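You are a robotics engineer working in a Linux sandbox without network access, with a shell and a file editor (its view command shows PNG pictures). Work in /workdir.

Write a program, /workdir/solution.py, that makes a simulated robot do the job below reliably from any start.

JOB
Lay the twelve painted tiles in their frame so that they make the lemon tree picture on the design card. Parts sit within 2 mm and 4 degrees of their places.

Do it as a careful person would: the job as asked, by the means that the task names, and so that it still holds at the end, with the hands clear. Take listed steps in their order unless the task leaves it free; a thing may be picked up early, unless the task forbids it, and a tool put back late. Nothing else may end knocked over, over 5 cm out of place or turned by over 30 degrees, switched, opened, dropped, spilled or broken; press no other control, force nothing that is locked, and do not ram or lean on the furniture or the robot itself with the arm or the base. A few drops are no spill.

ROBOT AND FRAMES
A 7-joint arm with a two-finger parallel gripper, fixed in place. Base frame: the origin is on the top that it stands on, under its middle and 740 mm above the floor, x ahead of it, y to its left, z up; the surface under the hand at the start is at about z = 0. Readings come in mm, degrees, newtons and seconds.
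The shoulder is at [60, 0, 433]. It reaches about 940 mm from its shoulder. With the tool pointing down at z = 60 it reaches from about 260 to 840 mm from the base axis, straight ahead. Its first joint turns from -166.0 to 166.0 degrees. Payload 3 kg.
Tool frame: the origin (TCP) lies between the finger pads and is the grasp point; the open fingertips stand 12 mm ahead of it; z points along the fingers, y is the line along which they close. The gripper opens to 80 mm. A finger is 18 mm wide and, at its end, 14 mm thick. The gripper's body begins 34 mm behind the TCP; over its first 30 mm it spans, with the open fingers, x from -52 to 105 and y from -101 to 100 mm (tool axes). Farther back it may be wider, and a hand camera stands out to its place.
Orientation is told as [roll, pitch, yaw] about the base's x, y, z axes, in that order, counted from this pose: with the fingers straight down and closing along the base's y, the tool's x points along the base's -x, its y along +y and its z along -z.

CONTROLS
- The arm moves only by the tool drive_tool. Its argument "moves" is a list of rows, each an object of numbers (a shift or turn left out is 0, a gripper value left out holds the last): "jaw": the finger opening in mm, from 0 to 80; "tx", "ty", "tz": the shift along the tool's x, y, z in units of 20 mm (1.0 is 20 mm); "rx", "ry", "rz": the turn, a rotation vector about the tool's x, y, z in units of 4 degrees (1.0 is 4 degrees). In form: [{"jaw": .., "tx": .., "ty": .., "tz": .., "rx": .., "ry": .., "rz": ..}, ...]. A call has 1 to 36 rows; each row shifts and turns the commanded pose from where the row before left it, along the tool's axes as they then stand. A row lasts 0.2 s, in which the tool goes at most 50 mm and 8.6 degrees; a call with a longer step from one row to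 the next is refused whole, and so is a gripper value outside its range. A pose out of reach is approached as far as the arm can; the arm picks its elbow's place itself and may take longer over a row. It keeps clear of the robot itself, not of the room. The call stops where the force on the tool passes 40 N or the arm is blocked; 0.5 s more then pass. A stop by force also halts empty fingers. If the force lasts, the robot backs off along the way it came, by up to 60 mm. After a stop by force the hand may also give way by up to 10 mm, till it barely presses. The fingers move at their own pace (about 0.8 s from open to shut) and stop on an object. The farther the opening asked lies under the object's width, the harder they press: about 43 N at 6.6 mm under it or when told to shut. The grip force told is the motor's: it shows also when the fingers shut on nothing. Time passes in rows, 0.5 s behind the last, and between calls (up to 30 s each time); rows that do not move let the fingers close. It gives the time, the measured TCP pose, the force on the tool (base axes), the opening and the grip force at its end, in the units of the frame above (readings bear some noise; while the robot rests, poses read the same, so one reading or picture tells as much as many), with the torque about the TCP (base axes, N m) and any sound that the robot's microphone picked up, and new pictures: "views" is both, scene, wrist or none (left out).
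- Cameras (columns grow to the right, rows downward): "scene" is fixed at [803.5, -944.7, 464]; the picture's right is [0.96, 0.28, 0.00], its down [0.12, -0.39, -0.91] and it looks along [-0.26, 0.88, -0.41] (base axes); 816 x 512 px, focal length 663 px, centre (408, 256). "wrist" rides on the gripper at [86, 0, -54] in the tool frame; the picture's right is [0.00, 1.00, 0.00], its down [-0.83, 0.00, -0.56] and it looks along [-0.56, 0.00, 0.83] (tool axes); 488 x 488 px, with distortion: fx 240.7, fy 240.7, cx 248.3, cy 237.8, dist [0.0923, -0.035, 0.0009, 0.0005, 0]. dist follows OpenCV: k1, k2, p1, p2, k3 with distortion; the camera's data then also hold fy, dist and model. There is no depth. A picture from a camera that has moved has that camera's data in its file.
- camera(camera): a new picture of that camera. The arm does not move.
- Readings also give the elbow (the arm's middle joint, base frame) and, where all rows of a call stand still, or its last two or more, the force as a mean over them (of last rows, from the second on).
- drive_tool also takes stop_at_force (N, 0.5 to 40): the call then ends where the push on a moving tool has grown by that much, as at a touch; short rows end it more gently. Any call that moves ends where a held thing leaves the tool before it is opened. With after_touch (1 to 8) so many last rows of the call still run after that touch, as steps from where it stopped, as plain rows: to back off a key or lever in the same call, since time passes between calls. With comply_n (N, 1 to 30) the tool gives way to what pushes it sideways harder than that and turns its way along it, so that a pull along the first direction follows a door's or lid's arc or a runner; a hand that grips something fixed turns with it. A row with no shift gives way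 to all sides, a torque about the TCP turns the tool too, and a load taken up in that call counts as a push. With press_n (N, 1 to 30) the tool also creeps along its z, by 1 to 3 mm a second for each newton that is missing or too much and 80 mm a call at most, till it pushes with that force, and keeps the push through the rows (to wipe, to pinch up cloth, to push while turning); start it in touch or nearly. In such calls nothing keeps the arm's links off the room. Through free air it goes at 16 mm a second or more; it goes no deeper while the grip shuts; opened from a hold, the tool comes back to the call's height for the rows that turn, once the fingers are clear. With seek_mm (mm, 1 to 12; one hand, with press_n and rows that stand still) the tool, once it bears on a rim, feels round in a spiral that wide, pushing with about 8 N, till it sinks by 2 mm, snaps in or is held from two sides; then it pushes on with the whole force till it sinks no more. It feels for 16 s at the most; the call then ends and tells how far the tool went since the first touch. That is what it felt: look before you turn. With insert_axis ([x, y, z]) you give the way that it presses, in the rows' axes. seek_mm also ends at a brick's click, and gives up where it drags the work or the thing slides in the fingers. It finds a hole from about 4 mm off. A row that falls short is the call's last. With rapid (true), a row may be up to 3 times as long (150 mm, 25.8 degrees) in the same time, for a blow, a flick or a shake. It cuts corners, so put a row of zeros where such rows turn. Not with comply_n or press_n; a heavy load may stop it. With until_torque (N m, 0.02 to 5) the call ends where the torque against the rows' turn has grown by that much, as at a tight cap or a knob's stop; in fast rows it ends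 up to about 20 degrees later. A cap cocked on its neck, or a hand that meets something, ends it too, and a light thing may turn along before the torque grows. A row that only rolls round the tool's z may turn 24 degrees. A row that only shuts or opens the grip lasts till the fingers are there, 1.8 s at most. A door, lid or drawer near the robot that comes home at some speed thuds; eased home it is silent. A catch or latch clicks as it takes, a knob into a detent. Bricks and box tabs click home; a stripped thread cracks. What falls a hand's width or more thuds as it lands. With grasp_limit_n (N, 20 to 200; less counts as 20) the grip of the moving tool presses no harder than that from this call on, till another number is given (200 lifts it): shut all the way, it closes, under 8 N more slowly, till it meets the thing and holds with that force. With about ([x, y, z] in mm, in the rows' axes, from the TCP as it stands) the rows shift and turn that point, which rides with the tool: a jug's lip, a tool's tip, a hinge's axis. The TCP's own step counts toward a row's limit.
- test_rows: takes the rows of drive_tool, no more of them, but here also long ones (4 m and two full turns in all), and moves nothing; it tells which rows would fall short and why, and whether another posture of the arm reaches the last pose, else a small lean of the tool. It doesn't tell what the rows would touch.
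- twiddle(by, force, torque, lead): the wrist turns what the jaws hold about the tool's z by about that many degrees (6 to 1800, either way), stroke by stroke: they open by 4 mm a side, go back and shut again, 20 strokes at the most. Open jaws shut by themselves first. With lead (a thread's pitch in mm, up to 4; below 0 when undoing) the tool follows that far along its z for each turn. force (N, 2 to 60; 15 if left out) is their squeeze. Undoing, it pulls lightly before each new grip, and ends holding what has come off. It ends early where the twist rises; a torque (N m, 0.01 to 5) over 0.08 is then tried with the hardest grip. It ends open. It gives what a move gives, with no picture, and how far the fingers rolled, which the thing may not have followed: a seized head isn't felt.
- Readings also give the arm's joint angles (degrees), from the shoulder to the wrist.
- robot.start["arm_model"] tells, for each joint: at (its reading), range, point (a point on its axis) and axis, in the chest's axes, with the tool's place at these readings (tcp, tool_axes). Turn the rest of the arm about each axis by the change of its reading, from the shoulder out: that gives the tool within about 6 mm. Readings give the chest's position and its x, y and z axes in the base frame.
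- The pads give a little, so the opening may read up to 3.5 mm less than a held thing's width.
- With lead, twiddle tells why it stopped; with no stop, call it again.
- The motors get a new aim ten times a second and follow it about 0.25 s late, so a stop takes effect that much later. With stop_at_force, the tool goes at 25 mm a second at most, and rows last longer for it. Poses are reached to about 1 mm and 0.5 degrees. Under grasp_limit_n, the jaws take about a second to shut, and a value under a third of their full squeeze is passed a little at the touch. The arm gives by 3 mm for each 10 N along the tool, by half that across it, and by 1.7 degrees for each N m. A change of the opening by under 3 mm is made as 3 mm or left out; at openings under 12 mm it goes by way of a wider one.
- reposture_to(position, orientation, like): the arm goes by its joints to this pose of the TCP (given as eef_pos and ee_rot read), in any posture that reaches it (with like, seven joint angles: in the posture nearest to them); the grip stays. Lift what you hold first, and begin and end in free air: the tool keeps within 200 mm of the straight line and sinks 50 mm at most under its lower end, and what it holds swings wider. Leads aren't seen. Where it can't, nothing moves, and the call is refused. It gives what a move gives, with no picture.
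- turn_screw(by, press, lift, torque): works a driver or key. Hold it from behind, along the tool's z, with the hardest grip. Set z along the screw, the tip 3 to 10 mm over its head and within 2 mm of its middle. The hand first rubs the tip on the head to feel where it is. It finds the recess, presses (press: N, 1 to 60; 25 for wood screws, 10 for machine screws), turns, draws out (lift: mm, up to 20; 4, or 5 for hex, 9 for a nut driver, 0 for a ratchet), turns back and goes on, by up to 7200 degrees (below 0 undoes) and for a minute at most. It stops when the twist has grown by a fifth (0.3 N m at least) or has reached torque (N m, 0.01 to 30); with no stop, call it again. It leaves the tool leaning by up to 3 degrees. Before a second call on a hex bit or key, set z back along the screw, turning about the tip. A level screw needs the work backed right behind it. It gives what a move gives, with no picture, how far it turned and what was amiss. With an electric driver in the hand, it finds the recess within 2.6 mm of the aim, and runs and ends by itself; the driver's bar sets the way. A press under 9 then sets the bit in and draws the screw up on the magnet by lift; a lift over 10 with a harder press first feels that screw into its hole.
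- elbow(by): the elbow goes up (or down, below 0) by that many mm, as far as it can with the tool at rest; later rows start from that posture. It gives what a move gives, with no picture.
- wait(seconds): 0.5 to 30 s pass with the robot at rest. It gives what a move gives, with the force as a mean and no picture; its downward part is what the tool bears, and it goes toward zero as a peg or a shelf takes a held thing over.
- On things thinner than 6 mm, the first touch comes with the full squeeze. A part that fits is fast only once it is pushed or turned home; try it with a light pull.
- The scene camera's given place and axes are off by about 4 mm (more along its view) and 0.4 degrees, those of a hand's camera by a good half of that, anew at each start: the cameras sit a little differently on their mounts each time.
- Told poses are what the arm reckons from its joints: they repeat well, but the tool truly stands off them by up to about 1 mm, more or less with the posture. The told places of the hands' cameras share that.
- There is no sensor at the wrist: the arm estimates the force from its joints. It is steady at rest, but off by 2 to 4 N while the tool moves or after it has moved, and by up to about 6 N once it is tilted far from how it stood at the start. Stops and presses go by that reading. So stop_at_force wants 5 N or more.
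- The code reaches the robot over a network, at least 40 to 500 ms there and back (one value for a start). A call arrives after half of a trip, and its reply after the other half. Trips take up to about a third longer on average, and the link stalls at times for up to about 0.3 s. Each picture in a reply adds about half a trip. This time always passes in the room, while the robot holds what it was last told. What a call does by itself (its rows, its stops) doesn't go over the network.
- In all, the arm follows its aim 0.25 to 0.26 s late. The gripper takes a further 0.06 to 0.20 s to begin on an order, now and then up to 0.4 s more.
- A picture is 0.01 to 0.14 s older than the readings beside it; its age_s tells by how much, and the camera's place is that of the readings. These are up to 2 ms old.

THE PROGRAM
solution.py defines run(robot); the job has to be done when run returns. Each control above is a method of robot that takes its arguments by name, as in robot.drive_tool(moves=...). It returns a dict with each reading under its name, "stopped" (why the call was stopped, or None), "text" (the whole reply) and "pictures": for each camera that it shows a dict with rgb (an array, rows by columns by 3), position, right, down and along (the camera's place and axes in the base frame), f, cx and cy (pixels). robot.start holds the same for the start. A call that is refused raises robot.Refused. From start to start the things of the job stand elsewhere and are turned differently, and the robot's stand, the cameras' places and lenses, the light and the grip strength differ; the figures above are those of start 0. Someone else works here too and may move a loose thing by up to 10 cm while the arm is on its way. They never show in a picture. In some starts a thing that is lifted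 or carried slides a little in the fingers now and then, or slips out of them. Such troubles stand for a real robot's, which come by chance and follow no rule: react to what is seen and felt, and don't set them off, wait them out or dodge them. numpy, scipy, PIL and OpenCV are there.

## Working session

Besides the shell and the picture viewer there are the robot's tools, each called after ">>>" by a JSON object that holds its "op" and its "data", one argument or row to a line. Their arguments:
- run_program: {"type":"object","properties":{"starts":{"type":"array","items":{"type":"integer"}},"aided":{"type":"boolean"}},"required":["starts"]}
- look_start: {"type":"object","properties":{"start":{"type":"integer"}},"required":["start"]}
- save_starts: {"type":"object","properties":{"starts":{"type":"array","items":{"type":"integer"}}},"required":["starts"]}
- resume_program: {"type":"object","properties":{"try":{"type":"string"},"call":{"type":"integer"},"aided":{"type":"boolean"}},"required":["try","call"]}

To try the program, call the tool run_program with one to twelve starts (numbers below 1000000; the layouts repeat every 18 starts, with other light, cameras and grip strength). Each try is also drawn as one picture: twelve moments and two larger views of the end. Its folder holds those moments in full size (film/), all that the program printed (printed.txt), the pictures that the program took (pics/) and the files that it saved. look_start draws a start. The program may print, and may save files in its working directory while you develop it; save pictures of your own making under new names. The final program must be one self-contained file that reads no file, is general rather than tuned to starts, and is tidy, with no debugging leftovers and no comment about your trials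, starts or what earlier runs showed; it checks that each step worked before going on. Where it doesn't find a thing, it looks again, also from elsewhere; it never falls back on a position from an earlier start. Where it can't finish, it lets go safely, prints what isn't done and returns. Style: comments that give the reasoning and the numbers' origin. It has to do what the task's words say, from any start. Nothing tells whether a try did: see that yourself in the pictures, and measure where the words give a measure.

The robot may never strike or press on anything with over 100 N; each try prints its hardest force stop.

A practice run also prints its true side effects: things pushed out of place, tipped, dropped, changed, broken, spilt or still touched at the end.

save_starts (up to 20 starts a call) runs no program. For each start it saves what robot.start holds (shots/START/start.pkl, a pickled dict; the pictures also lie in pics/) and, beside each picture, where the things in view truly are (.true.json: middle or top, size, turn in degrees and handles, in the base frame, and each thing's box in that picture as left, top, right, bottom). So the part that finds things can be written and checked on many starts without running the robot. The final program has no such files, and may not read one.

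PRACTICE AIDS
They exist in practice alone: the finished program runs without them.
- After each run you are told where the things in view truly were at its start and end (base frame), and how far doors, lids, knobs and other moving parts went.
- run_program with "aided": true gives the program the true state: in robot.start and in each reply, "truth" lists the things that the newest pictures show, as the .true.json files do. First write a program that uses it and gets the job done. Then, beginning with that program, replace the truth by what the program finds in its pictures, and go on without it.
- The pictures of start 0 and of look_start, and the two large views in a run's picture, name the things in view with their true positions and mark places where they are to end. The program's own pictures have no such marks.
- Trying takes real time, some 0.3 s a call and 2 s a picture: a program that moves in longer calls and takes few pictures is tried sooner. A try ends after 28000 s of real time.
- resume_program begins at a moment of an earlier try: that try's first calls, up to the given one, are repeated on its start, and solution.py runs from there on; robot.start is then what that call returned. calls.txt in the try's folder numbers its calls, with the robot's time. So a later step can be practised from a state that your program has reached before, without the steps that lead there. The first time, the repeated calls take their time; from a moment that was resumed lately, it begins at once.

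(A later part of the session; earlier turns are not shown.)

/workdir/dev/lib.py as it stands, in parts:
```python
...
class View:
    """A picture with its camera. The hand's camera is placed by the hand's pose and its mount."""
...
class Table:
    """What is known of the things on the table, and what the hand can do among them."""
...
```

```bash
cd /workdir && grep -vE "find_frame" runs/015_start6/printed.txt | cut -c1-220 | head -230
```

```text
    [4s] look 1 at [594.  123.1 354.   -0.1   0.2  44.9] q [  9   5   4 124  -1  51 -31]
  [4s] read_card [] None [621.8 145.6 126.5  60.    0.  -47.6]
    [11s] look 2 at [400.7 -63.3 297.5   0.3   0.    0.1] q [ -6 -22  -6 164  -3  38  -9]
  [11s] note_tiles [] [0, 2, 4, 6, 7, 8, 9, 10, 11] [1, 3, 5]
    [24s] look 3 at [313.6 206.5 298.2   0.    0.  119.9] q [ 42 -26  -4 167  -3  39 -79]
  [24s] note_tiles [] [3, 7, 11] [1, 5]
    [33s] look 4 at [234.3 -71.  394.9   2.2  19.8 -14.5] q [-11 -56 -10 166  -6  89   0]
  [33s] note_tiles [] [1, 3, 7, 11] [5]
    [39s] look 5 at [ 365.4 -395.3  299.5   -0.1   -0.1  -45. ] q [-21   4 -31 136   3  40  -9]
  [39s] note_tiles [] [0, 4, 5, 8, 10] []
    [44s] look 6 at [472.5 -81.9 157.3  -0.2   0.1 -59.9] q [  2  15 -11 151  11  14  40]
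    [49s] look 7 at [474.7 -72.7 156.3  -0.3   0.   30. ] q [-16  15   5 151  -7  14 -35]
    [55s] look 8 at [464.4 -64.9 155.8   0.    0.  134.8] q [ -40   16   25  152  -27   15 -124]
  calibration misses [0.16, 0.3, 0.48]
  [55s] calibrate [] None ([-90.52, -0.57, 57.46, 145.85, 0.06, 90.09], array([ 466.8,  -72.3,   18. ,    0. ,    0. , -129.3]))
    [59s] look 9 at [377.   73.   64.5  -0.2  -0.1 115.5] q [ 19  32 -14 158 -38 -12 -71]
  [66s] take [9] True (53.3, array([372.3,  73.5,  12.7,   0. ,   0. ,  25.7]))
    [73s] look 10 at [478.9 -44.3  63.7  -0.1  -0.1 -39.6] q [  2  34  -2 144  28   3  12]
Looking again: tile 10 is not in the fingers as it should be.
    [89s] look 11 at [438.9  -3.3 299.   -0.1  -0.3 -44.9] q [ 33 -20 -36 158 -18  39  58]
  [89s] note_tiles [] [0, 6, 8] []
    [103s] look 12 at [400.7  89.2  63.8  -0.2  -0.1  50.6] q [ 15  31  -2 157  -6  -8 -31]
  [111s] take [9] True (52.9, array([ 401.5,   90.9,   12.7,    0. ,    0. , -129.9]))
    STOP stopped in row 6: the held thing left the tool; the commanded pose is now the measured one [467.5  29.7  64.4   0.3  -0.2  50.9] [0.9, -0.7, 0.5]
Looking again: a move was stopped.
    [118s] look 13 at [428.3  -9.7 298.2  -0.2   0.2  45.1] q [-11 -18  10 160   5  38 -50]
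  [118s] note_tiles [] [0] [9]
    [127s] look 14 at [ 529.4 -300.5  298.     0.4   -0.1  -15.1] q [-28  12  -4 125   2  44 -19]
  [127s] note_tiles [] [] [9]
    [133s] look 15 at [ 270.1 -249.3  298.     0.     0.2   74.8] q [ -34  -28  -18  168  -13   40 -115]
  [133s] note_tiles [] [] [9]
    [139s] look 16 at [579.9  41.  385.7  -0.1   0.3  45.2] q [-14  -2  18 127   0  54 -41]
  [139s] note_tiles [] [11] [9]
    [142s] look 17 at [538.4  84.9 385.7  -0.2  -0.3  59.9] q [-10  -8  20 134   4  53 -52]
  [142s] note_tiles [] [] [9]
    [146s] look 18 at [614.7 -39.5 377.3  -9.7  -2.   75.1] q [-16   1  12 129   0  40 -79]
  [146s] note_tiles [] [7] [9]
    [150s] look 19 at [501.4 136.7 386.6   0.1   0.1  74.7] q [ -8 -12  24 138   6  53 -62]
  [150s] note_tiles [] [] [9]
    [154s] look 20 at [545.7   5.3 298.   -0.1  -0.1  45.1] q [-17   1  17 139  -1  40 -44]
  [154s] note_tiles [] [] [9]
    [161s] look 21 at [895.9  39.8 298.   -1.3  19.9 179.6] q [ -14   57   28   62  -30   47 -165]
  [161s] note_tiles [] [] [9]
    [170s] look 22 at [476.4 286.6 297.7  -0.2   0.   30.2] q [ 14   4  20 135  -3  41   6]
  [170s] note_tiles [] [] [9]
    [174s] look 23 at [194.6 204.9 300.2   1.3  20.   60.4] q [ 33 -34  27 167  14  65 -16]
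  [174s] note_tiles [] [3] [9]
    [183s] look 24 at [ 213.8 -395.   297.5   -0.2    0.2  -45.1] q [-41  -9 -29 150  -8  38 -18]
  [183s] note_tiles [] [] [9]
    [188s] look 25 at [ 334.8 -267.7   64.3   -0.1    0.2  -94.9] q [-38  32   2 149  39  -1  20]
  [196s] take [8] True (53.3, array([ 334.2, -268.6,   12.7,    0. ,    0. ,  175.3]))
    [200s] look 26 at [515.4   0.8  63.8   0.   -0.2 -39.3] q [ 10  35  -5 139  24   6  21]
Looking again: tile 9 is not in the fingers as it should be.
    [216s] look 27 at [476.5  40.2 297.4  -0.1  -0.1 -44.4] q [ 38 -11 -34 151 -10  38  57]
  [216s] note_tiles [] [] [9]
    [225s] look 28 at [ 555.9 -266.   296.4   -0.1    0.1  -60.2] q [ 16  18 -45 123  18  46  20]
  [225s] note_tiles [] [] [9]
    [230s] look 29 at [560.1  90.5 298.8  -0.1  -0.2  14.9] q [ 34   5 -24 135   3  41  -7]
  [230s] note_tiles [] [] [9]
    [237s] look 30 at [364.2 106.9 298.4   0.   -0.2 150. ] q [  46  -31  -32  167  -24   42 -114]
  [237s] note_tiles [] [] [9]
    [243s] look 31 at [ 223.  -304.   298.7    0.    -0.1  120. ] q [  -5  -43  -64  161  -49   54 -146]
  [243s] note_tiles [] [] [9]
    [250s] look 32 at [737.5 -34.2 297.8  -0.2   0.   59.8] q [ 33  39 -44  94  30  59 -80]
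  [250s] note_tiles [] [] [9]
    [254s] look 33 at [615.2 -42.3 298.5   0.    0.   90.1] q [  42   17  -47  124   17   45 -106]
  [254s] note_tiles [] [] [9]
    [258s] look 34 at [510.  110.3 298.5  -0.3  -0.1 104.8] q [ 54  -3 -41 144  -3  39 -89]
  [258s] note_tiles [] [] [9]
    [264s] look 35 at [828.7 196.4 302.8   0.1   9.9 195. ] q [  27   50  -20   68   18   56 -188]
  [264s] note_tiles [] [] [9]
    [281s] look 36 at [405.8 110.5  64.3   0.2  -0.1 140.6] q [  17   31   -2  155  -12   -6 -114]
  [288s] take [8] True (52.9, array([ 405.3,  111.5,   12.7,    0. ,    0. , -129.3]))
    [291s] look 37 at [438.7  63.3  64.6   0.1   0.  140.6] q [   7   32   -2  151  -17   -3 -117]
  tile 9 held [   0.6   -0.2   -6.1    0.2   -0.1 -270.2] z -7.0 stops 16.8 off [-0.5 -1.   4.8  0.2 -0.1  0.1] grip 6.3
    [299s] look 38 at [477.1  31.8  80.8   0.2  -0.1 141.1] q [  -1   30    2  147  -17    4 -124]
  tile 9 lies [ 0.1 -0.4 -0.2  0.1  0.2  0. ]
    [303s] look 39 at [357.9 176.8  63.8  -0.2   0.  136.9] q [  31   31   -2  158   -8   -9 -100]
  [311s] take [7] True (52.9, array([359. , 177.2,  12.7,   0. ,   0. ,  46.8]))
    STOP stopped in row 17: the held thing left the tool; the commanded pose is now the measured one [418.4 -48.4  64.6   0.2   0.1  22.7] [1.0, -0.2, 1.1]
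Looking again: a move was stopped.
    [320s] look 40 at [369.  -77.1 298.1   0.    0.1  30. ] q [  2 -29 -19 168 -15  40 -34]
  [320s] note_tiles [] [7] [9]
    [331s] look 41 at [ 561.  -330.   298.2    0.1    0.   -14.8] q [ -6  20 -28 115  13  48 -27]
  [331s] note_tiles [] [] [9]
    [336s] look 42 at [575.5  65.2 297.5   0.1  -0.1  44.9] q [ 15   6  -8 132   1  41 -39]
  [336s] note_tiles [] [] [9]
    [341s] look 43 at [ 252.4 -273.7  298.8   -0.1    0.2  120. ] q [ -12  -34  -49  164  -36   46 -149]
  [341s] note_tiles [] [7] [9]
    [347s] look 44 at [532.  106.2 386.1   0.2   0.1  74.8] q [ 17  -8  -4 134  -1  54 -62]
  [347s] note_tiles [] [] [7, 9]
    [351s] look 45 at [725.4 -24.7 298.5   0.1  -0.1  45.2] q [  7  29 -10  99   6  53 -51]
  [351s] note_tiles [] [] [7, 9]
    [356s] look 46 at [471.4 166.4 385.2  -0.3  -0.2  74.8] q [ 21 -15   1 142   0  52 -53]
  [356s] note_tiles [] [9] [7]
    [360s] look 47 at [596.6 -13.  298.4  -0.2   0.3  30. ] q [  8   9  -9 129   2  43 -32]
  [360s] note_tiles [] [] [7, 9]
    [366s] look 48 at [ 318.4 -386.4  297.3    0.1    0.2  -59.8] q [-21  -2 -35 143  -2  39   5]
  [366s] note_tiles [] [] [7, 9]
    [377s] look 49 at [729.1 299.4 298.1   0.    0.1 195.1] q [  26   41   -2   78    2   61 -172]
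  [377s] note_tiles [] [] [7, 9]
    [383s] look 50 at [200.2 230.3 385.8   0.2   0.1 225.1] q [  48  -53   11  169    9   64 -174]
  [383s] note_tiles [] [7] [9]
    [389s] look 51 at [549.5 149.3 297.2  -0.2  -0.3 195. ] q [  23    5   -6  134    1   41 -179]
  [389s] note_tiles [] [7] [9]
    [394s] look 52 at [401.6 -42.9  80.1   0.    0.1 120. ] q [  -7   27    6  158   26   -6 -148]
  [394s] inspect [7] None ({8}, {7: array([-86.4, -68.1,   7.4,  -0.8,   2.1, 430.4])})
    [409s] look 53 at [415.3 -30.   84.2   1.   -1.8 120.9] q [  -8   26    2  157   -3   -1 -124]
  [416s] take [7] True (52.9, array([413.9, -29.4,  32.3,  -1.2,   1.9, 301.1]))
    [420s] look 54 at [ 443.7 -101.2   65.     0.     0.2   50.8] q [ -9  32   0 148  27   0 -87]
  tile 8 held [   0.7   -0.3   -6.7    0.1    0.  -180.2] z -6.8 stops 16.2 off [ 0.3  0.4  4.2  0.   0.2 -0. ] grip 6.3
    [429s] look 55 at [ 411.2 -139.9   81.     0.     0.2   50.8] q [-17  28   1 153  24  -1 -91]
  tile 8 lies [ 0.4 -0.1  0.3 -1.  -0.4 -0.1]
    [434s] look 56 at [ 601.1 -202.1   64.2    0.3   -0.3    8.9] q [ -2  46 -16 114  31  24 -51]
  [441s] take [0] True (53.3, array([ 601. , -202.6,   12.7,    0. ,    0. ,   98.8]))
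    [447s] look 57 at [528.6 -10.1  63.6   0.1  -0.1 140.4] q [  -6   36    3  137  -12    8 -132]
  tile 1 held [   0.8   -0.1   -5.5    0.     0.4 -270.2] z -5.5 stops 16.6 off [-0.3 -0.8  4.6  0.1  0.   0.4] grip 6.3
    [456s] look 58 at [567.9 -41.7  79.5   0.1   0.  141.4] q [ -12   36    6  130  -14   14 -136]
  tile 1 lies [-0.5  0.1 -0.3  0.1  0.1 -0.4]
    [462s] look 59 at [ 605.9 -326.    64.4   -0.1    0.2   49.6] q [-22  51  -9 102  14  28 -89]
  [469s] take [10] True (52.9, array([ 604.8, -323. ,   12.7,    0. ,    0. ,  319.4]))
    [474s] look 60 at [442.1 -90.2  64.2  -0.1  -0.4 -39.2] q [  3  34  -5 145  59   3 -20]
Looking again: tile 11 is not in the fingers as it should be.
    [490s] look 61 at [401.2 -50.8 298.5   0.1   0.  -45. ] q [ 25 -27 -38 164 -25  41  55]
  [490s] note_tiles [] [5, 9] []
    [494s] look 62 at [428.6  82.7  79.3   0.    0.2 -38.6] q [ 22  29   0 151  42   0  18]
  [494s] inspect [9] None ({8, 0, 7}, {9: array([-61.1, -70. ,  -1.3,  26.6,   1.4, 361.5])})
    [503s] look 63 at [407.   92.2  71.9  -1.4  26.6 141. ] q [ 76  50 -43 160 -12 -26 -85]
  [510s] take [9] True (52.9, array([425.5,  79.6,  23.8,  26.2,   0.1, 230.7]))
    [514s] look 64 at [402.6  18.7  66.    0.4  -0.1 140.2] q [  4  31 -11 154 -53  -7 -93]
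  tile 10 held [   0.7   -0.2   -8.8   -1.    -0.1 -270.1] z -8.1 stops 16.7 off [ 0.7 -0.4  4.7 -0.1 -0.2  0.1] grip 8.3
    [523s] look 65 at [440.9 -13.1  82.2  -0.1  -0.2 140.8] q [ -18   29    5  150  -51    3 -104]
  tile 10 lies [-0.5 -0.7  0.1 -0.1 -1.2  0.3]
    [528s] look 66 at [364.6  43.4  63.6  -0.3  -0.2  50.6] q [ 11  31  -5 163 -10 -14 -34]
  [528s] take [10] False (64.1, None)
    [534s] look 67 at [365.9  44.2  66.1   0.3   0.1 141.6] q [ 20  32 -22 159 -50 -14 -90]
  [542s] take [10] True (52.9, array([ 364.9,   44.8,   12.7,    0. ,    0. , -128.5]))
    [545s] look 68 at [364.9 -25.5  66.5   0.1   0.1 140.6] q [ 11  34 -26 158 -57 -17 -96]
  tile 11 held [  -0.1   -0.1   -7.2    0.2    0.1 -270. ] z -8.4 stops 16.7 off [-0.5 -0.   4.7 -0.   0.1 -0. ] grip 8.3
    [553s] look 69 at [403.2 -57.9  82.2   0.    0.1 140.6] q [ -19   28   -4  153  -61   -2 -101]
  tile 11 lies [ 0.1 -0.4 -0.  -0.4 -0.3 -0.5]
    [560s] look 70 at [ 766.  -123.8   64.2    0.1    0.2   24.3] q [-13  62   4  78  -5  41 -32]
  [568s] take [2] True (52.9, array([ 766. , -125. ,   12.7,    0. ,    0. ,  114.1]))
    [574s] look 71 at [454.8 -97.9  64.1   0.2   0.3 140.5] q [ -31   34    7  143  -55    5 -111]
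    STOP stopped in row 8: the force on the tool passed its limit at 40 N (the readings are from after the stop); the commanded pose is now the measured one [ 493.3 -130.8   30.8   -0.1   -0.1  140.5] [-0.8, -0.6, -0.2]
  tile 3 held [   1.2   -0.2   -6.2    0.7   -0.4 -269.6] z -6.0 stops 12.1 off [ 1.  -0.3  0.1 -0.1 -0.1  0.2] grip 6.3
    [583s] look 72 at [ 493.7 -131.3   75.6   -0.1   -0.1  140.5] q [ -42   35   16  137  -48   13 -122]
  tile 3 lies [-0.3 -0.1 -0.5  0.2  0.   0.1]
    [588s] look 73 at [ 409.4 -436.4   64.     0.1    0.2  118.8] q [ -73   45   18  118  -35   22 -145]
  [596s] take [5] True (53.3, array([ 408.9, -438.5,   12.7,    0. ,    0. ,   29. ]))
    [603s] look 74 at [523.9 -80.1  63.5   0.    0.3 -39.5] q [  1  36  -6 136  25   9  11]
  tile 6 held [  1.   -0.2 -10.1  -0.4   0.  -90.1] z -10.1 stops 15.6 off [ 0.7  0.5  3.6  0.1 -0.1 -0.4] grip 6.3
    [612s] look 75 at [484.2 -49.3  83.6   0.1  -0.5 -39.6] q [  4  30  -5 145  27   5  12]
  tile 6 lies [-0.4  0.7 -0.5 -0.5  0.2 -0.1]
    [617s] look 76 at [ 623.4 -476.1   67.3   -0.3    0.1   -8.3] q [-36  65  -6  70   7  45 -35]
  [625s] take [4] True (52.9, array([ 621.6, -475.4,   12.7,    0. ,    0. ,  261.5]))
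    [630s] look 77 at [560.  -37.   66.6   0.3   0.3 -39. ] q [  7  38  -8 130  23  13  17]
  tile 5 held [  0.6  -0.2  -8.9  -0.1  -0.5 -90.2] z -9.1 stops 15.4 off [ 0.7  0.   3.4  0.  -0.1 -0.1] grip 8.3
    [639s] look 78 at [521.5  -5.6  82.   -0.1  -0.1 -39. ] q [ 11  33  -7 139  24  10  20]
  tile 5 lies [ 0.   0.2  0.6 -0.   0.7  0.4]
    [644s] look 79 at [285.  258.6  65.4  -0.1  -0.1 -53.5] q [ 48  32  11 154  52  -8  59]
  [652s] take [3] True (52.9, array([284.1, 256.9,  12.7,   0. ,   0. ,  36.4]))
    [659s] look 80 at [ 417.  -146.6   65.8    0.     0.   140.8] q [ -41   33    6  145  -62    4 -114]
  tile 4 held [   0.9   -0.1   -8.    -0.3   -0.1 -269.6] z -8.5 stops 15.7 off [ 0.3 -0.4  3.7 -0.1  0.   0.1] grip 8.3
    [668s] look 81 at [ 456.8 -175.6   81.7    0.     0.   140.3] q [ -51   33   17  140  -52   12 -125]
  tile 4 lies [-0.2 -0.1 -0.5  0.4  0.  -0.2]
  slide tile 7 [ 275. -176.   25.    0.    0.  -39.] by [ 13. -48.   0.]
  [683s] wipe [] True (array([ 286.9, -223.3,   25.4,    0. ,   -0.1,  -39.2]), [0.7, 2.7, 7.6])
    [689s] look 82 at [ 283.7 -212.    63.7   -0.2    0.   -79.1] q [-48  31   9 162  20 -14  20]
  [697s] take [6] True (52.9, array([ 282.1, -211.7,   12.7,    0. ,    0. ,   11. ]))
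    STOP stopped in row 27: the held thing left the tool; the commanded pose is now the measured one [388.1 -87.7  66.3   0.1   0.  103.9] [0.4, 0.1, 0.5]
Looking again: a move was stopped.
    [708s] look 83 at [ 402.3 -142.1  298.7   -0.2   -0.1  105.1] q [ -52  -20   32  160   17   39 -140]
  [708s] note_tiles [] [6] [10]
    [718s] look 84 at [495.5 108.2 297.5  -0.1   0.   90. ] q [-51 -11  66 146  15  40 -87]
  [718s] note_tiles [] [] [10]
    [722s] look 85 at [665.4 -25.1 297.4   0.3   0.1  45.2] q [-45  27  46 113 -24  51 -31]
  [722s] note_tiles [] [] [10]
    [727s] look 86 at [ 476.2 -287.   298.7    0.3   -0.2  -30.1] q [-67   5  32 135  -3  41  -2]
  [727s] note_tiles [] [] [10]
    [735s] look 87 at [-122.9 -196.8  296.2  -10.4   16.7 -166.5] q [-130  -25   -3  164   -1   61   33]
  [735s] note_tiles [] [] [10]
    [742s] look 88 at [ 224.6 -287.9  297.7   -0.2    0.1  -89.8] q [-83 -27  26 166  18  40  17]
  [742s] note_tiles [] [] [10]
    [748s] look 89 at [529.5  74.  301.5   0.2  -0.2  -0.3] q [-48  -2  57 141   3  40   7]
  [748s] note_tiles [] [] [10]
    [752s] look 90 at [476.3 286.  298.7  -0.1  -0.1  29.9] q [-32  10  67 135 -14  42  15]
  [752s] note_tiles [] [] [10]
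    [761s] look 91 at [199.9 228.9 386.9   0.3   0.2 224.9] q [  38  -55   21  168   18   66 -182]
  [761s] note_tiles [] [] [10]
    [772s] look 92 at [775.7 210.4 386.3   0.   -0.1 -30.4] q [  2  42  22  66 -15  75  54]
  [772s] note_tiles [] [] [10]
    [780s] look 93 at [ 177.8 -348.1  297.4    0.1   -0.1 -105.3] q [-56 -19 -17 161  -9  38  40]
  [780s] note_tiles [] [] [10]
    [786s] look 94 at [368.5 -91.1  79.7   0.1   0.1 -94.3] q [-19  27   7 162  19 -10  63]
  [786s] inspect [6] None ({0, 2, 3, 4, 5, 7, 8, 9}, {6: array([ 52.5, -56.3,  10.2,  -5.7,  15.6, 299.1])})
    REFUSED [[203.5 -22.3  74.5  -9.5  33.8  -7.1]
 [203.5 -22.3  29.5  -9.5  33.8  -7.1]
 [376.7  77.7  29.5  -9.5  33.8  -7.1]]
  slide tile 2 [198. -11.  32. -31.  17. -54.] by [173. 100.   0.]
  [804s] wipe [] True (array([371.8,  87.5,  31.3, -31.3,  17.3, -54.4]), [-3.2, -0.9, 8.9])
    [812s] look 95 at [366.7  82.8  65.2   0.   -0.4  59.7] q [ 20  31 -11 161 -26 -13 -23]
  [820s] take [1] True (52.9, array([363.2,  82.2,  12.7,   0. ,   0. , 329.7]))
    [825s] look 96 at [ 569.8 -121.8   66.4    0.     0.2  -40. ] q [-10  39  -3 127   8  14  21]
  tile 2 held [  1.   -0.1  -8.1   0.   -0.  -90.5] z -8.2 stops 15.8 off [ 0.1  0.3  3.8 -0.   0.1 -0. ] grip 8.3
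    [834s] look 97 at [529.6 -86.8  81.3   0.    0.1 -39.1] q [ -6  33  -3 137   8  10  22]
  tile 2 lies [ 0.7  0.1  0.6 -0.5 -0.   0.8]
    [868s] look 98 at [427.5 -31.7 298.5  -0.1   0.1 -44.8] q [  3 -18  -8 160  -4  38  43]
  [868s] note_tiles [] [10] []
    [873s] look 99 at [406.3 -60.1  79.4  -0.2  -0.3 -40.4] q [ -9  27   2 158  12  -6  21]
  [873s] inspect [10] None ({0, 1, 2, 3, 4, 5, 7, 8, 9}, {6: array([ 53. , -54.2,  11.7,  -5.7,  15.5, 298.6]), 10: array([  0.8,   3.4, -11.8,   0. ,   0. , 359.4])})
Not done: tiles [7, 11, 12] (counted row by row) are not in their places.
```

View /workdir/runs/015_start6/film.png

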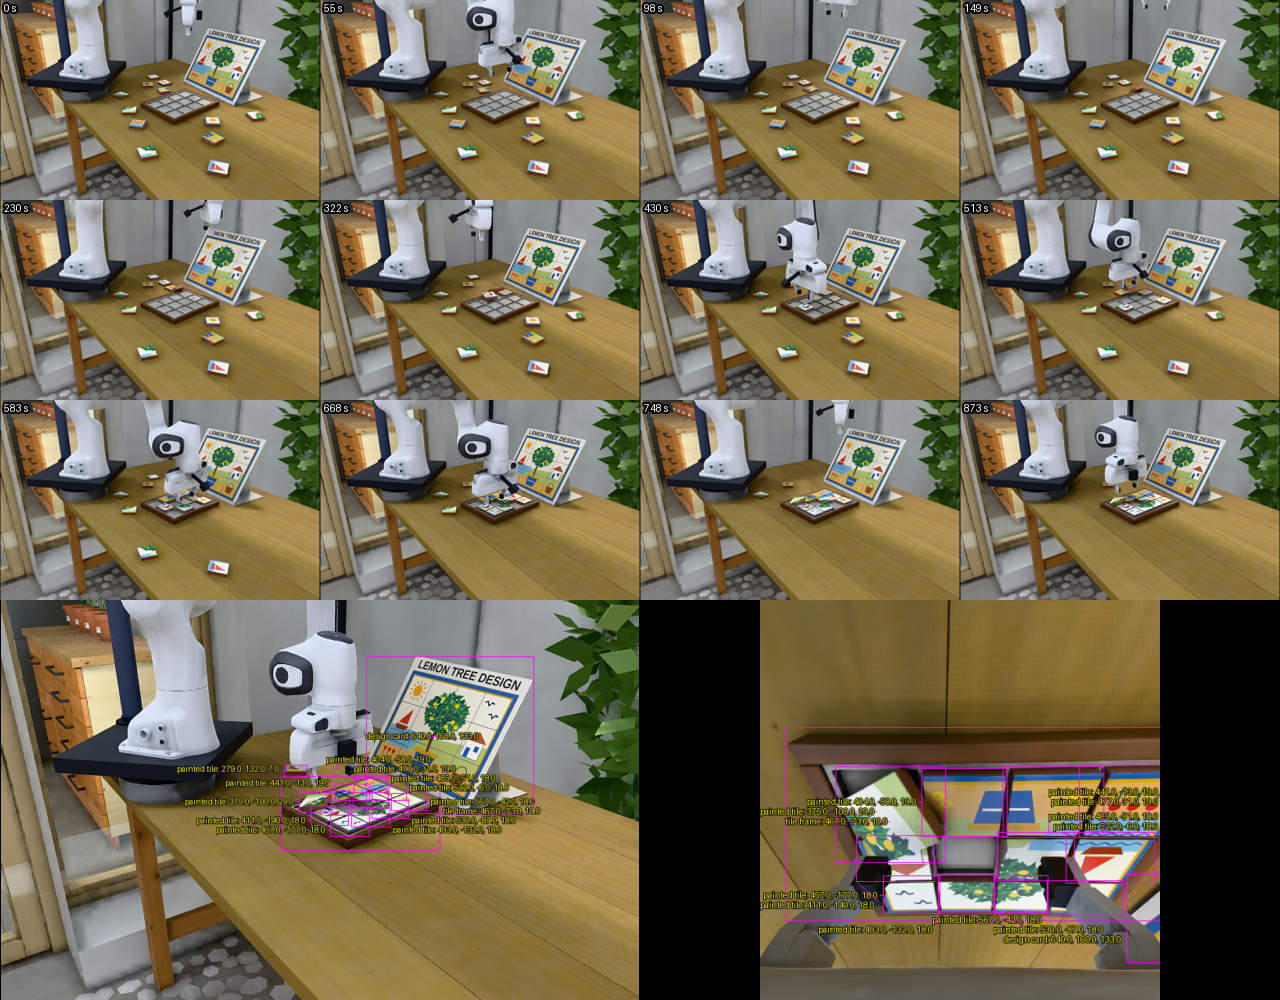

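```bash
cd /workdir && cat dev/show.py dev/ed.py && python3 dev/show.py 015_start6 10 26 60 94 99 62
```

```text
import sys,pickle; sys.path.insert(0,'dev')
from lib import *
from PIL import Image
def load(run,n):
    import glob
    d=pickle.load(open(glob.glob(f'runs/{run}*')[0]+f'/v{n:03d}.pkl','rb')); t=Table(); t.__dict__.update(d['table'])
    return View(d['pic'],d['hand'],d['mount']),t,d
if __name__=='__main__':
    ims=[cv2.resize(load(sys.argv[1],int(n))[2]['pic']['rgb'],None,fx=1.5,fy=1.5,interpolation=cv2.INTER_CUBIC) for n in sys.argv[2:]]
    while len(ims)%2: ims.append(ims[0]*0)
    Image.fromarray(np.vstack([np.hstack(ims[i:i+2]) for i in range(0,len(ims),2)])).save('dev/t.png')
def sub(path, old, new):
    path = '/workdir/src/' + path
    s = open(path).read()
    assert s.count(old) == 1, (path, old, s.count(old))
    open(path, 'w').write(s.replace(old, new))
def span(path, first, last, new):
    """replace from first up to (not including) last"""
    path = '/workdir/src/' + path
    s = open(path).read()
    assert s.count(first) == 1, (path, first, s.count(first))
    a = s.index(first); b = s.index(last, a + 1) if last else len(s)
    open(path, 'w').write(s[:a] + new + s[b:])
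```

View /workdir/dev/t.png

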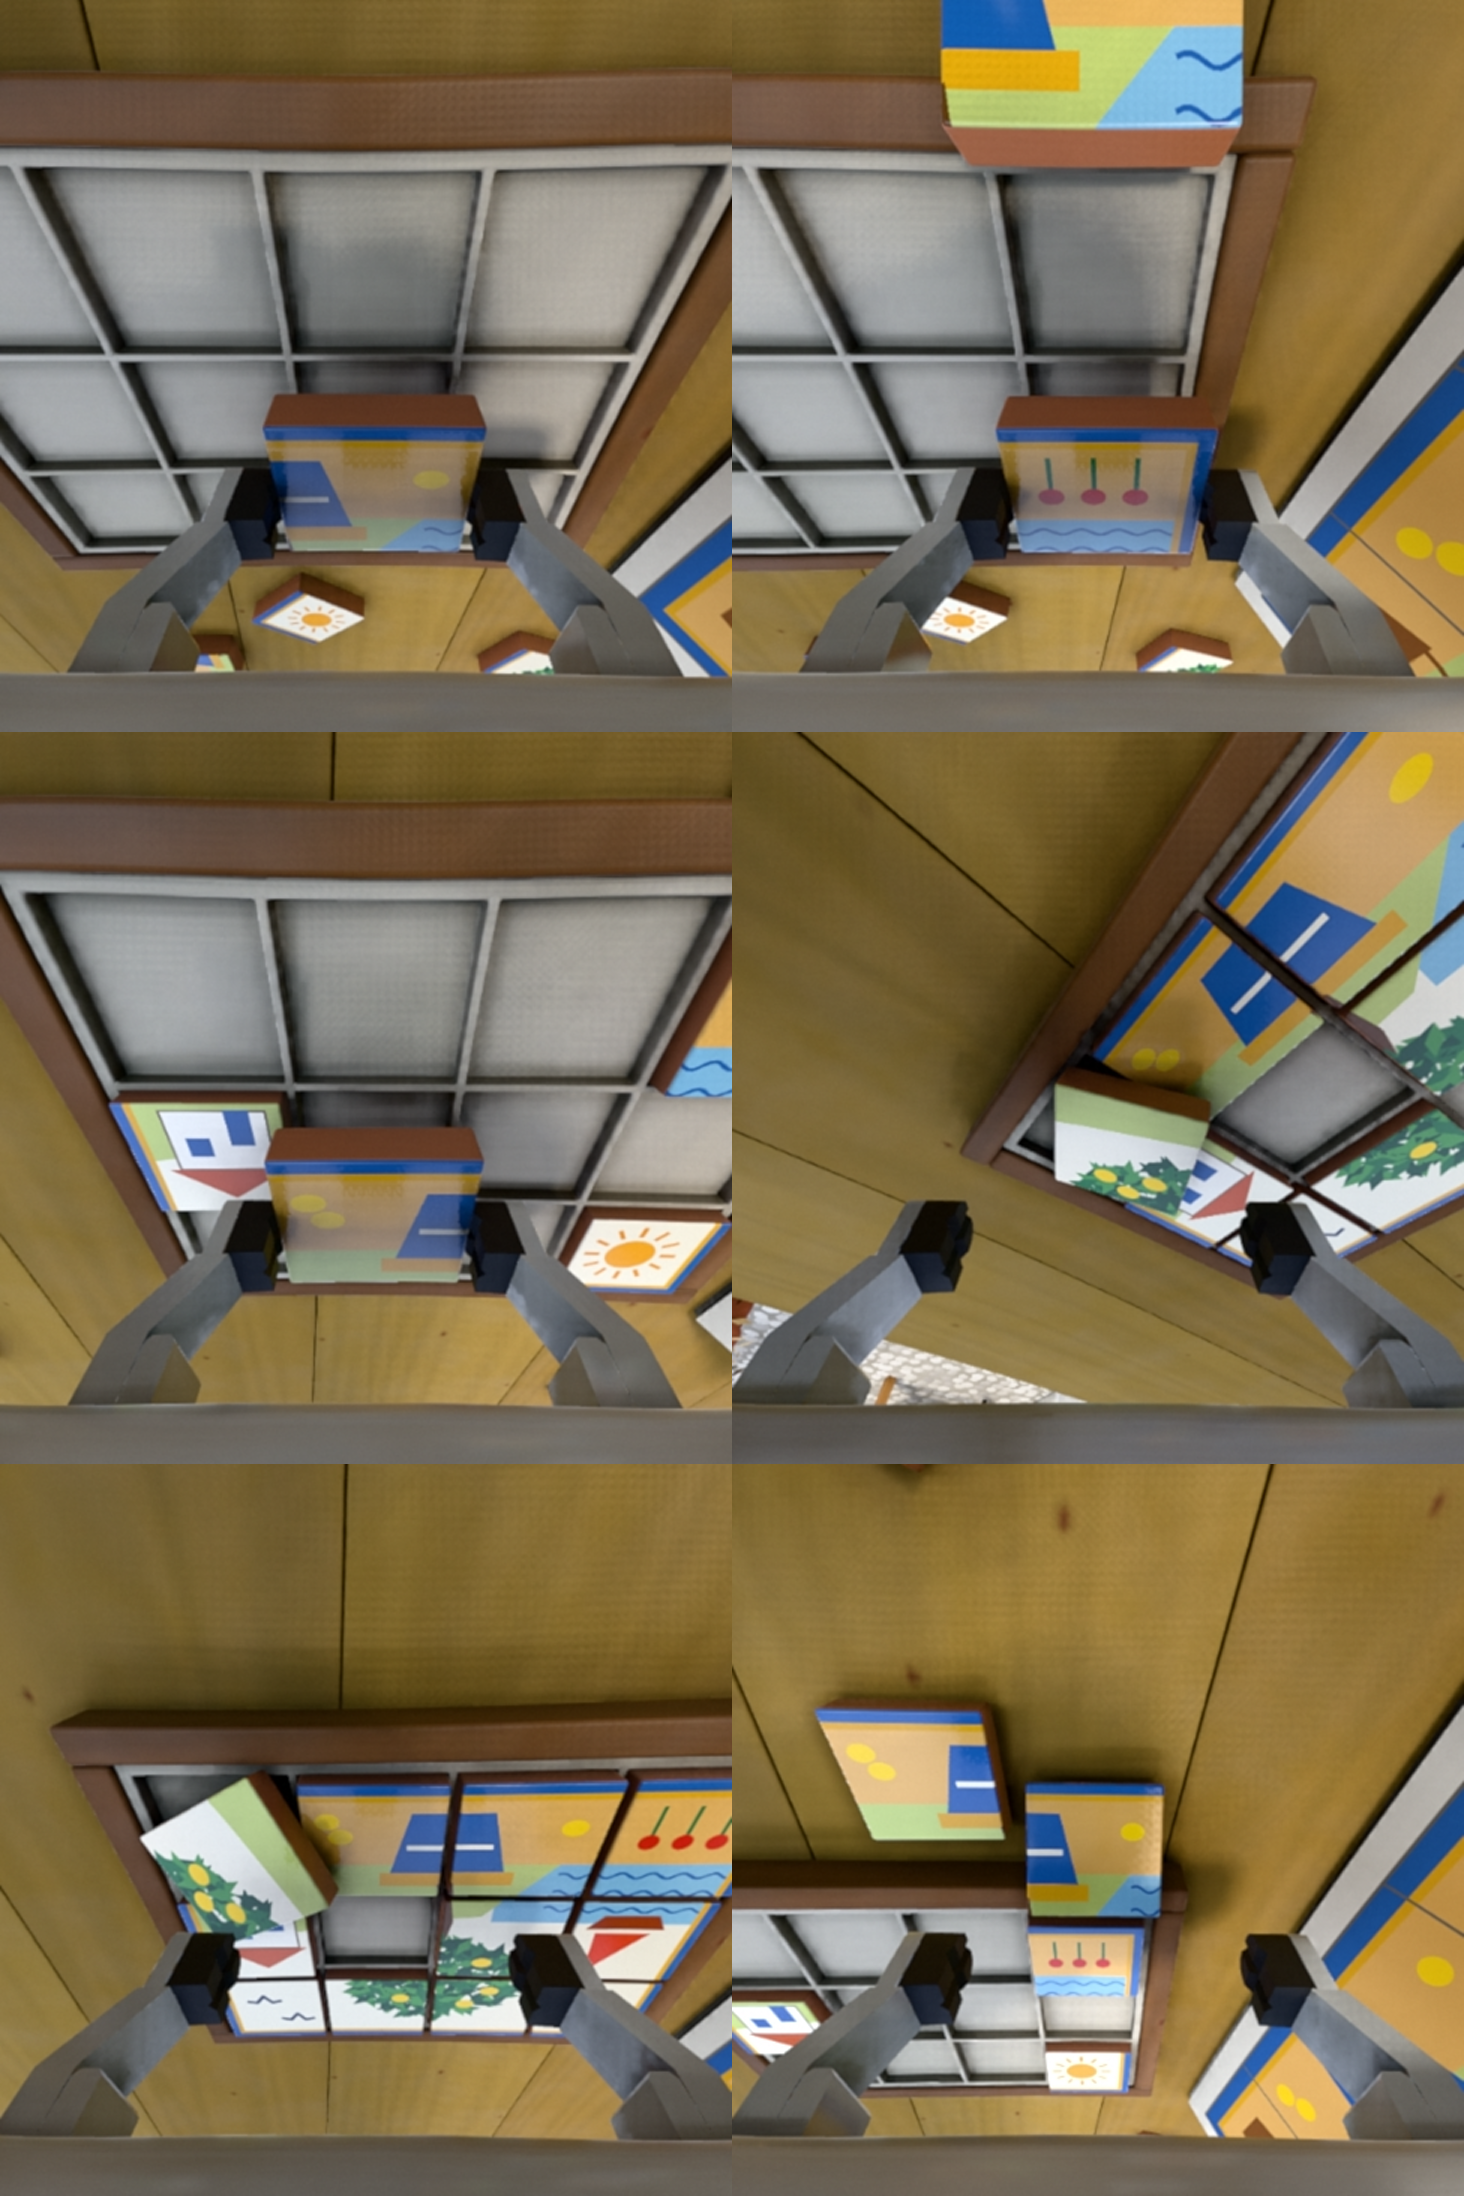

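```bash
cd /workdir && for r in 1 2 3 4 5; do echo "== $r"; grep -E "calibration|tile [0-9]+ held|Looking|STOP|inspect" runs/015_start$r/printed.txt | cut -c1-200 | sed -E 's/stopped in row [0-9]+: //; s/; the commanded pose is now the measured one//' | awk '/held \[/{ if ($0 ~ /stops (17\.[2-9]|1[89]|2)/) print; else {match($0,/stops [0-9.]+/); printf "%s ", substr($0,RSTART+6,RLENGTH-6)}; next} {print ""; print}'; echo; done
```

```text
== 1

  calibration misses [0.16, 0.29, 0.46]
15.8 16.3 17.0 16.2 16.8 13.3 15.9 12.2 15.8 15.8 16.0 
    STOP the force on the tool passed its limit at 40 N (the readings are from after the stop) [ 434.4 -299.4   37.8    0.1    0.     4.7]
17.1 
== 2

  calibration misses [0.2, 0.39, 0.58]

Looking again: tile 4 is not where it was.
16.9 11.7 12.8 16.0 16.0 12.5   tile 7 held [   1.2   -0.2   -7.5    0.     0.4 -270.1] z -7.4 stops 17.2 off [-0.4 -0.9  5.2 -0.1  0.  -0.1] grip 8.3
16.1 
Looking again: the fingers did not come down on tile 1.
12.9   tile 10 held [  0.9  -0.2  -7.    0.2  -0.4 -90.4] z -7.3 stops 17.2 off [-0.1  0.   5.2 -0.2  0.   0. ] grip 8.3
  tile 10 held [  1.   -0.2  -7.1   0.2  -0.2 -90.3] z -7.3 stops 17.4 off [-0.6 -0.6  5.4  0.   0.  -0.1] grip 8.3
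  tile 10 held [  1.   -0.2  -7.1   0.2  -0.2 -90.3] z -7.3 stops 17.3 off [ 0.1  0.2  5.3  0.  -0.2  0.3] grip 8.3
17.1 15.9 15.6 
== 3

  calibration misses [0.13, 0.24, 0.38]
12.8 15.2 15.8 15.2 13.0 
Looking again: tile 10 is not in the fingers as it should be.
15.8 
    STOP the held thing left the tool [ 452.1 -203.1   64.1   -0.3    0.   -19.7] [1.4, -0.6, -1.2]

Looking again: a move was stopped.

Looking again: the grip on tile 9 failed.

Looking again: tile 9 is not in the fingers as it should be.
15.9 
    STOP the held thing left the tool [469.9 -33.1  66.3  -0.1   0.1 116.6] [-0.1, 1.3, -0.7]

Looking again: a move was stopped.

  [466s] inspect [7] None ({0, 6, 8, 9, 10, 11}, {7: array([-146.2,    4.8,   12.8,    0.7,   -1.6,  338.6])})
15.5   tile 5 held [  0.7   0.2  -6.3   0.2  -0.  -90.1] z -6.6 stops 17.6 off [ 0.3 -0.5  5.6 -0.   0.1 -0.1] grip 6.3

Looking again: the frame is not where it was.

  [550s] inspect [5] None ({0, 5, 6, 7, 8, 9, 10, 11}, {})
15.7 16.5 13.0 15.3 
  [723s] inspect [2] None ({0, 1, 2, 3, 4, 5, 6, 7, 8, 9, 10, 11}, {})

== 4

  calibration misses [0.18, 0.34, 0.52]
15.9 15.9 12.8 16.2 
Looking again: tile 4 is not where it was.

    STOP the held thing left the tool [682.1 253.7  63.2   0.1  -0.3  50.9] [0.1, -1.1, -1.8]

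Looking again: tile 4 did not come up.
15.6 
Looking again: tile 4 is not where it was.
16.8 15.0 16.2 16.1 16.5 17.0 
    STOP the held thing left the tool [473.9 178.6  67.4  -0.1  -0.1  45. ] [0.4, 0.0, -2.2]

Looking again: a move was stopped.

  [528s] inspect [11] None ({0, 1, 2, 3, 4, 5, 7, 10}, {11: array([-121.2,  -17.3,   10. ,    2.4,   -0.6,  362.8])})
16.9 
  [579s] inspect [8] None ({0, 1, 2, 3, 4, 5, 7, 8, 10, 11}, {6: array([ -1.4,  14.9, -12. ,  -0. ,   0. , 359.5]), 9: array([ -3.1,  11.8, -12. ,  -0. ,   0. , 360.2])})

  [582s] inspect [9] None ({0, 1, 2, 3, 4, 5, 7, 8, 10, 11, 9}, {6: array([ -1.5,  15. , -12. ,   0. ,   0. , 359.3])})

  [585s] inspect [6] None ({0, 1, 2, 3, 4, 5, 7, 6, 8, 10, 11, 9}, {})

== 5

  calibration misses [0.14, 0.27, 0.42]

Looking again: tile 9 is not in the fingers as it should be.
16.0 12.0 15.7 15.8 16.4 16.3 15.8 16.5 13.6 17.1 16.0 17.1 
```

```bash
cd /workdir && for r in 2 3 4 5; do echo "== $r"; grep -vE "find_frame|note_tiles" runs/015_start$r/printed.txt | grep -B2 -E "Looking" | cut -c1-150; done
```

```text
== 2
  [62s] calibrate [] None ([-85.84, -2.19, 52.51, 145.78, 0.13, 89.91], array([447. , 212.9,  18. ,   0. ,   0. ,  77.4]))
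    [77s] look 10 at [250.3 219.   64.8   0.3   0.   86.4] q [ 52  31  -5 166 -10 -16 -30]
Looking again: tile 4 is not where it was.
--
  tile 12 lies [-0.3  1.3 -1.3  0.3  0.2  0.1]
  slide tile 1 [716. 408.  27.   0. -15.  32.] by [-25.   0.   0.]
Looking again: the fingers did not come down on tile 1.
== 3
  [202s] take [9] True (52.9, array([289.2, 155.2,  12.7,   0. ,   0. , 109.2]))
    [209s] look 24 at [ 446.  -102.3   66.     0.2   -0.3  -53.3] q [-12  32   1 149  16  -1  26]
Looking again: tile 10 is not in the fingers as it should be.
--
  [264s] take [8] True (53.2, array([ 520.1, -440.1,   12.7,    0. ,    0. ,   34.7]))
    STOP stopped in row 10: the held thing left the tool; the commanded pose is now the measured one [ 452.1 -203.1   64.1   -0.3    0.   -19.7] [1.4,
Looking again: a move was stopped.
    [273s] look 30 at [ 397.8 -188.5  298.2    0.1   -0.1  -15.2] q [ -4 -16 -27 157 -12  38  -6]
    [279s] look 31 at [ 467.8 -256.1   65.8   -0.1   -0.1   83.7] q [ -26   36   -4  135   14    9 -126]
Looking again: the grip on tile 9 failed.
--
  [305s] take [8] True (52.9, array([ 512.2, -307.7,   12.7,    0. ,    0. ,  346.2]))
    [310s] look 34 at [410.5 -56.6  64.1   0.1  -0.3 -53.6] q [ -2  32   6 149  69  -3 -12]
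Looking again: tile 9 is not in the fingers as it should be.
--
  [377s] take [7] True (52.9, array([266. , 280.1,  12.7,   0. ,   0. , 229.7]))
    STOP stopped in row 15: the held thing left the tool; the commanded pose is now the measured one [469.9 -33.1  66.3  -0.1   0.1 116.6] [-0.1, 1.3,
Looking again: a move was stopped.
--
  tile 5 held [  0.7   0.2  -6.3   0.2  -0.  -90.1] z -6.6 stops 17.6 off [ 0.3 -0.5  5.6 -0.   0.1 -0.1] grip 6.3
    [528s] look 58 at [467.6  48.7  64.   -0.3  -0.3  36.7] q [  4  33   0 147 -14   0 -19]
Looking again: the frame is not where it was.
== 4
  tile 7 lies [ 0.1 -1.5 -1.5 -0.1  1.1 -0. ]
    [153s] look 20 at [691.2 248.9  63.8  -0.1  -0.1 140.5] q [   1   60   23   89  -33   39 -100]
Looking again: tile 4 is not where it was.
--
    [164s] look 22 at [680.4 253.4  64.3   0.2   0.4  50.5] q [ 13  55   9  92 -14  34 -20]
    STOP stopped in row 6: the held thing left the tool; the commanded pose is now the measured one [682.1 253.7  63.2   0.1  -0.3  50.9] [0.1, -1.1, 
Looking again: tile 4 did not come up.
--
  tile 2 lies [ 0.6  1.3 -1.4 -0.2 -0.5 -0.3]
    [210s] look 27 at [683.  255.7  64.7   0.4   0.2 -39.8] q [31 55 -9 92 14 34 53]
Looking again: tile 4 is not where it was.
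--
  [439s] take [11] True (53.2, array([644.2, 479.6,  12.7,   0. ,   0. , 238.7]))
    STOP stopped in row 13: the held thing left the tool; the commanded pose is now the measured one [473.9 178.6  67.4  -0.1  -0.1  45. ] [0.4, 0.0, 
Looking again: a move was stopped.
== 5
  [63s] take [8] True (52.9, array([ 580.4, -368.6,   12.7,    0. ,    0. ,  269.7]))
    [67s] look 10 at [ 459.9 -108.2   63.9    0.2   -0.2  -49. ] q [-17  33   0 147  -8   0  40]
Looking again: tile 9 is not in the fingers as it should be.
```

```bash
cd /workdir && cat > dev/show.py <<'E'
import sys,pickle,glob; sys.path.insert(0,'/workdir/dev')
from lib import *
from PIL import Image
np.set_printoptions(precision=1, suppress=True, linewidth=200)
def load(run,n):
    d=pickle.load(open(glob.glob(f'/workdir/runs/{run}*')[0]+f'/v{n:03d}.pkl','rb')); t=Table(); t.__dict__.update(d['table'])
    return View(d['pic'],d['hand'],d['mount']),t,d
def sheet(ims,cols=3):
    while len(ims)%cols: ims.append(ims[0]*0)
    Image.fromarray(np.vstack([np.hstack(ims[i:i+cols]) for i in range(0,len(ims),cols)]).astype(np.uint8)).save('/workdir/dev/t.png')
if __name__=='__main__':
    ims=[];run=None
    for a in sys.argv[1:]:
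        if '_' in a: run=a; continue
        im=load(run,int(a))[2]['pic']['rgb'][:440].copy(); cv2.putText(im,f'{run} {a}',(4,14),0,0.5,(255,255,255),1); ims.append(im)
    sheet(ims,min(3,len(ims)))
E
python3 dev/show.py 015_start2 10 015_start3 24 31 34 57 58 015_start4 20 27 015_start5 10; grep -A4 "slide tile 1 " runs/015_start2/printed.txt | cut -c1-160|head -20; grep -n "" runs/015_start2/calls.txt | sed -n 1,3p | cut -c1-300; ls runs/015_start2 | head -8
```

```text
  slide tile 1 [716. 408.  27.   0. -15.  32.] by [-25.   0.   0.]
Looking again: the fingers did not come down on tile 1.
    [363s] look 37 at [667.  379.4 298.1  -0.1  -0.1  29.8] q [ 51  40 -25  84  18  60  -8]
  [363s] find_frame [] False [446.3 213.3  18.   -0.   -0.1  77.5]
  [363s] note_tiles [] [0] []
--
  slide tile 1 [716. 409.  27.   0. -15.  32.] by [-25.   0.   0.]
  [396s] wipe [] True (array([694.1, 409.9,  26. ,  -0.1, -15.5,  31.7]), [5.5, 2.7, 9.0])
    [401s] look 39 at [699.  406.2  64.6  -0.1  -0.1  21.9] q [37 71 -7 61  8 49  7]
  [409s] take [0] True (53.1, array([703. , 407.5,  12.7,   0. ,   0. , 111.3]))
    [414s] look 40 at [419.5 131.   62.    0.2   0.  -12.6] q [ 23  32   3 150  28  -3  10]
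1:1 0.7 s test_rows
2:2 4.8 s drive_tool
3:3 5.7 s drive_tool
calls.txt
film
film.png
pics
printed.txt
solution.py
v001.pkl
v002.pkl
```

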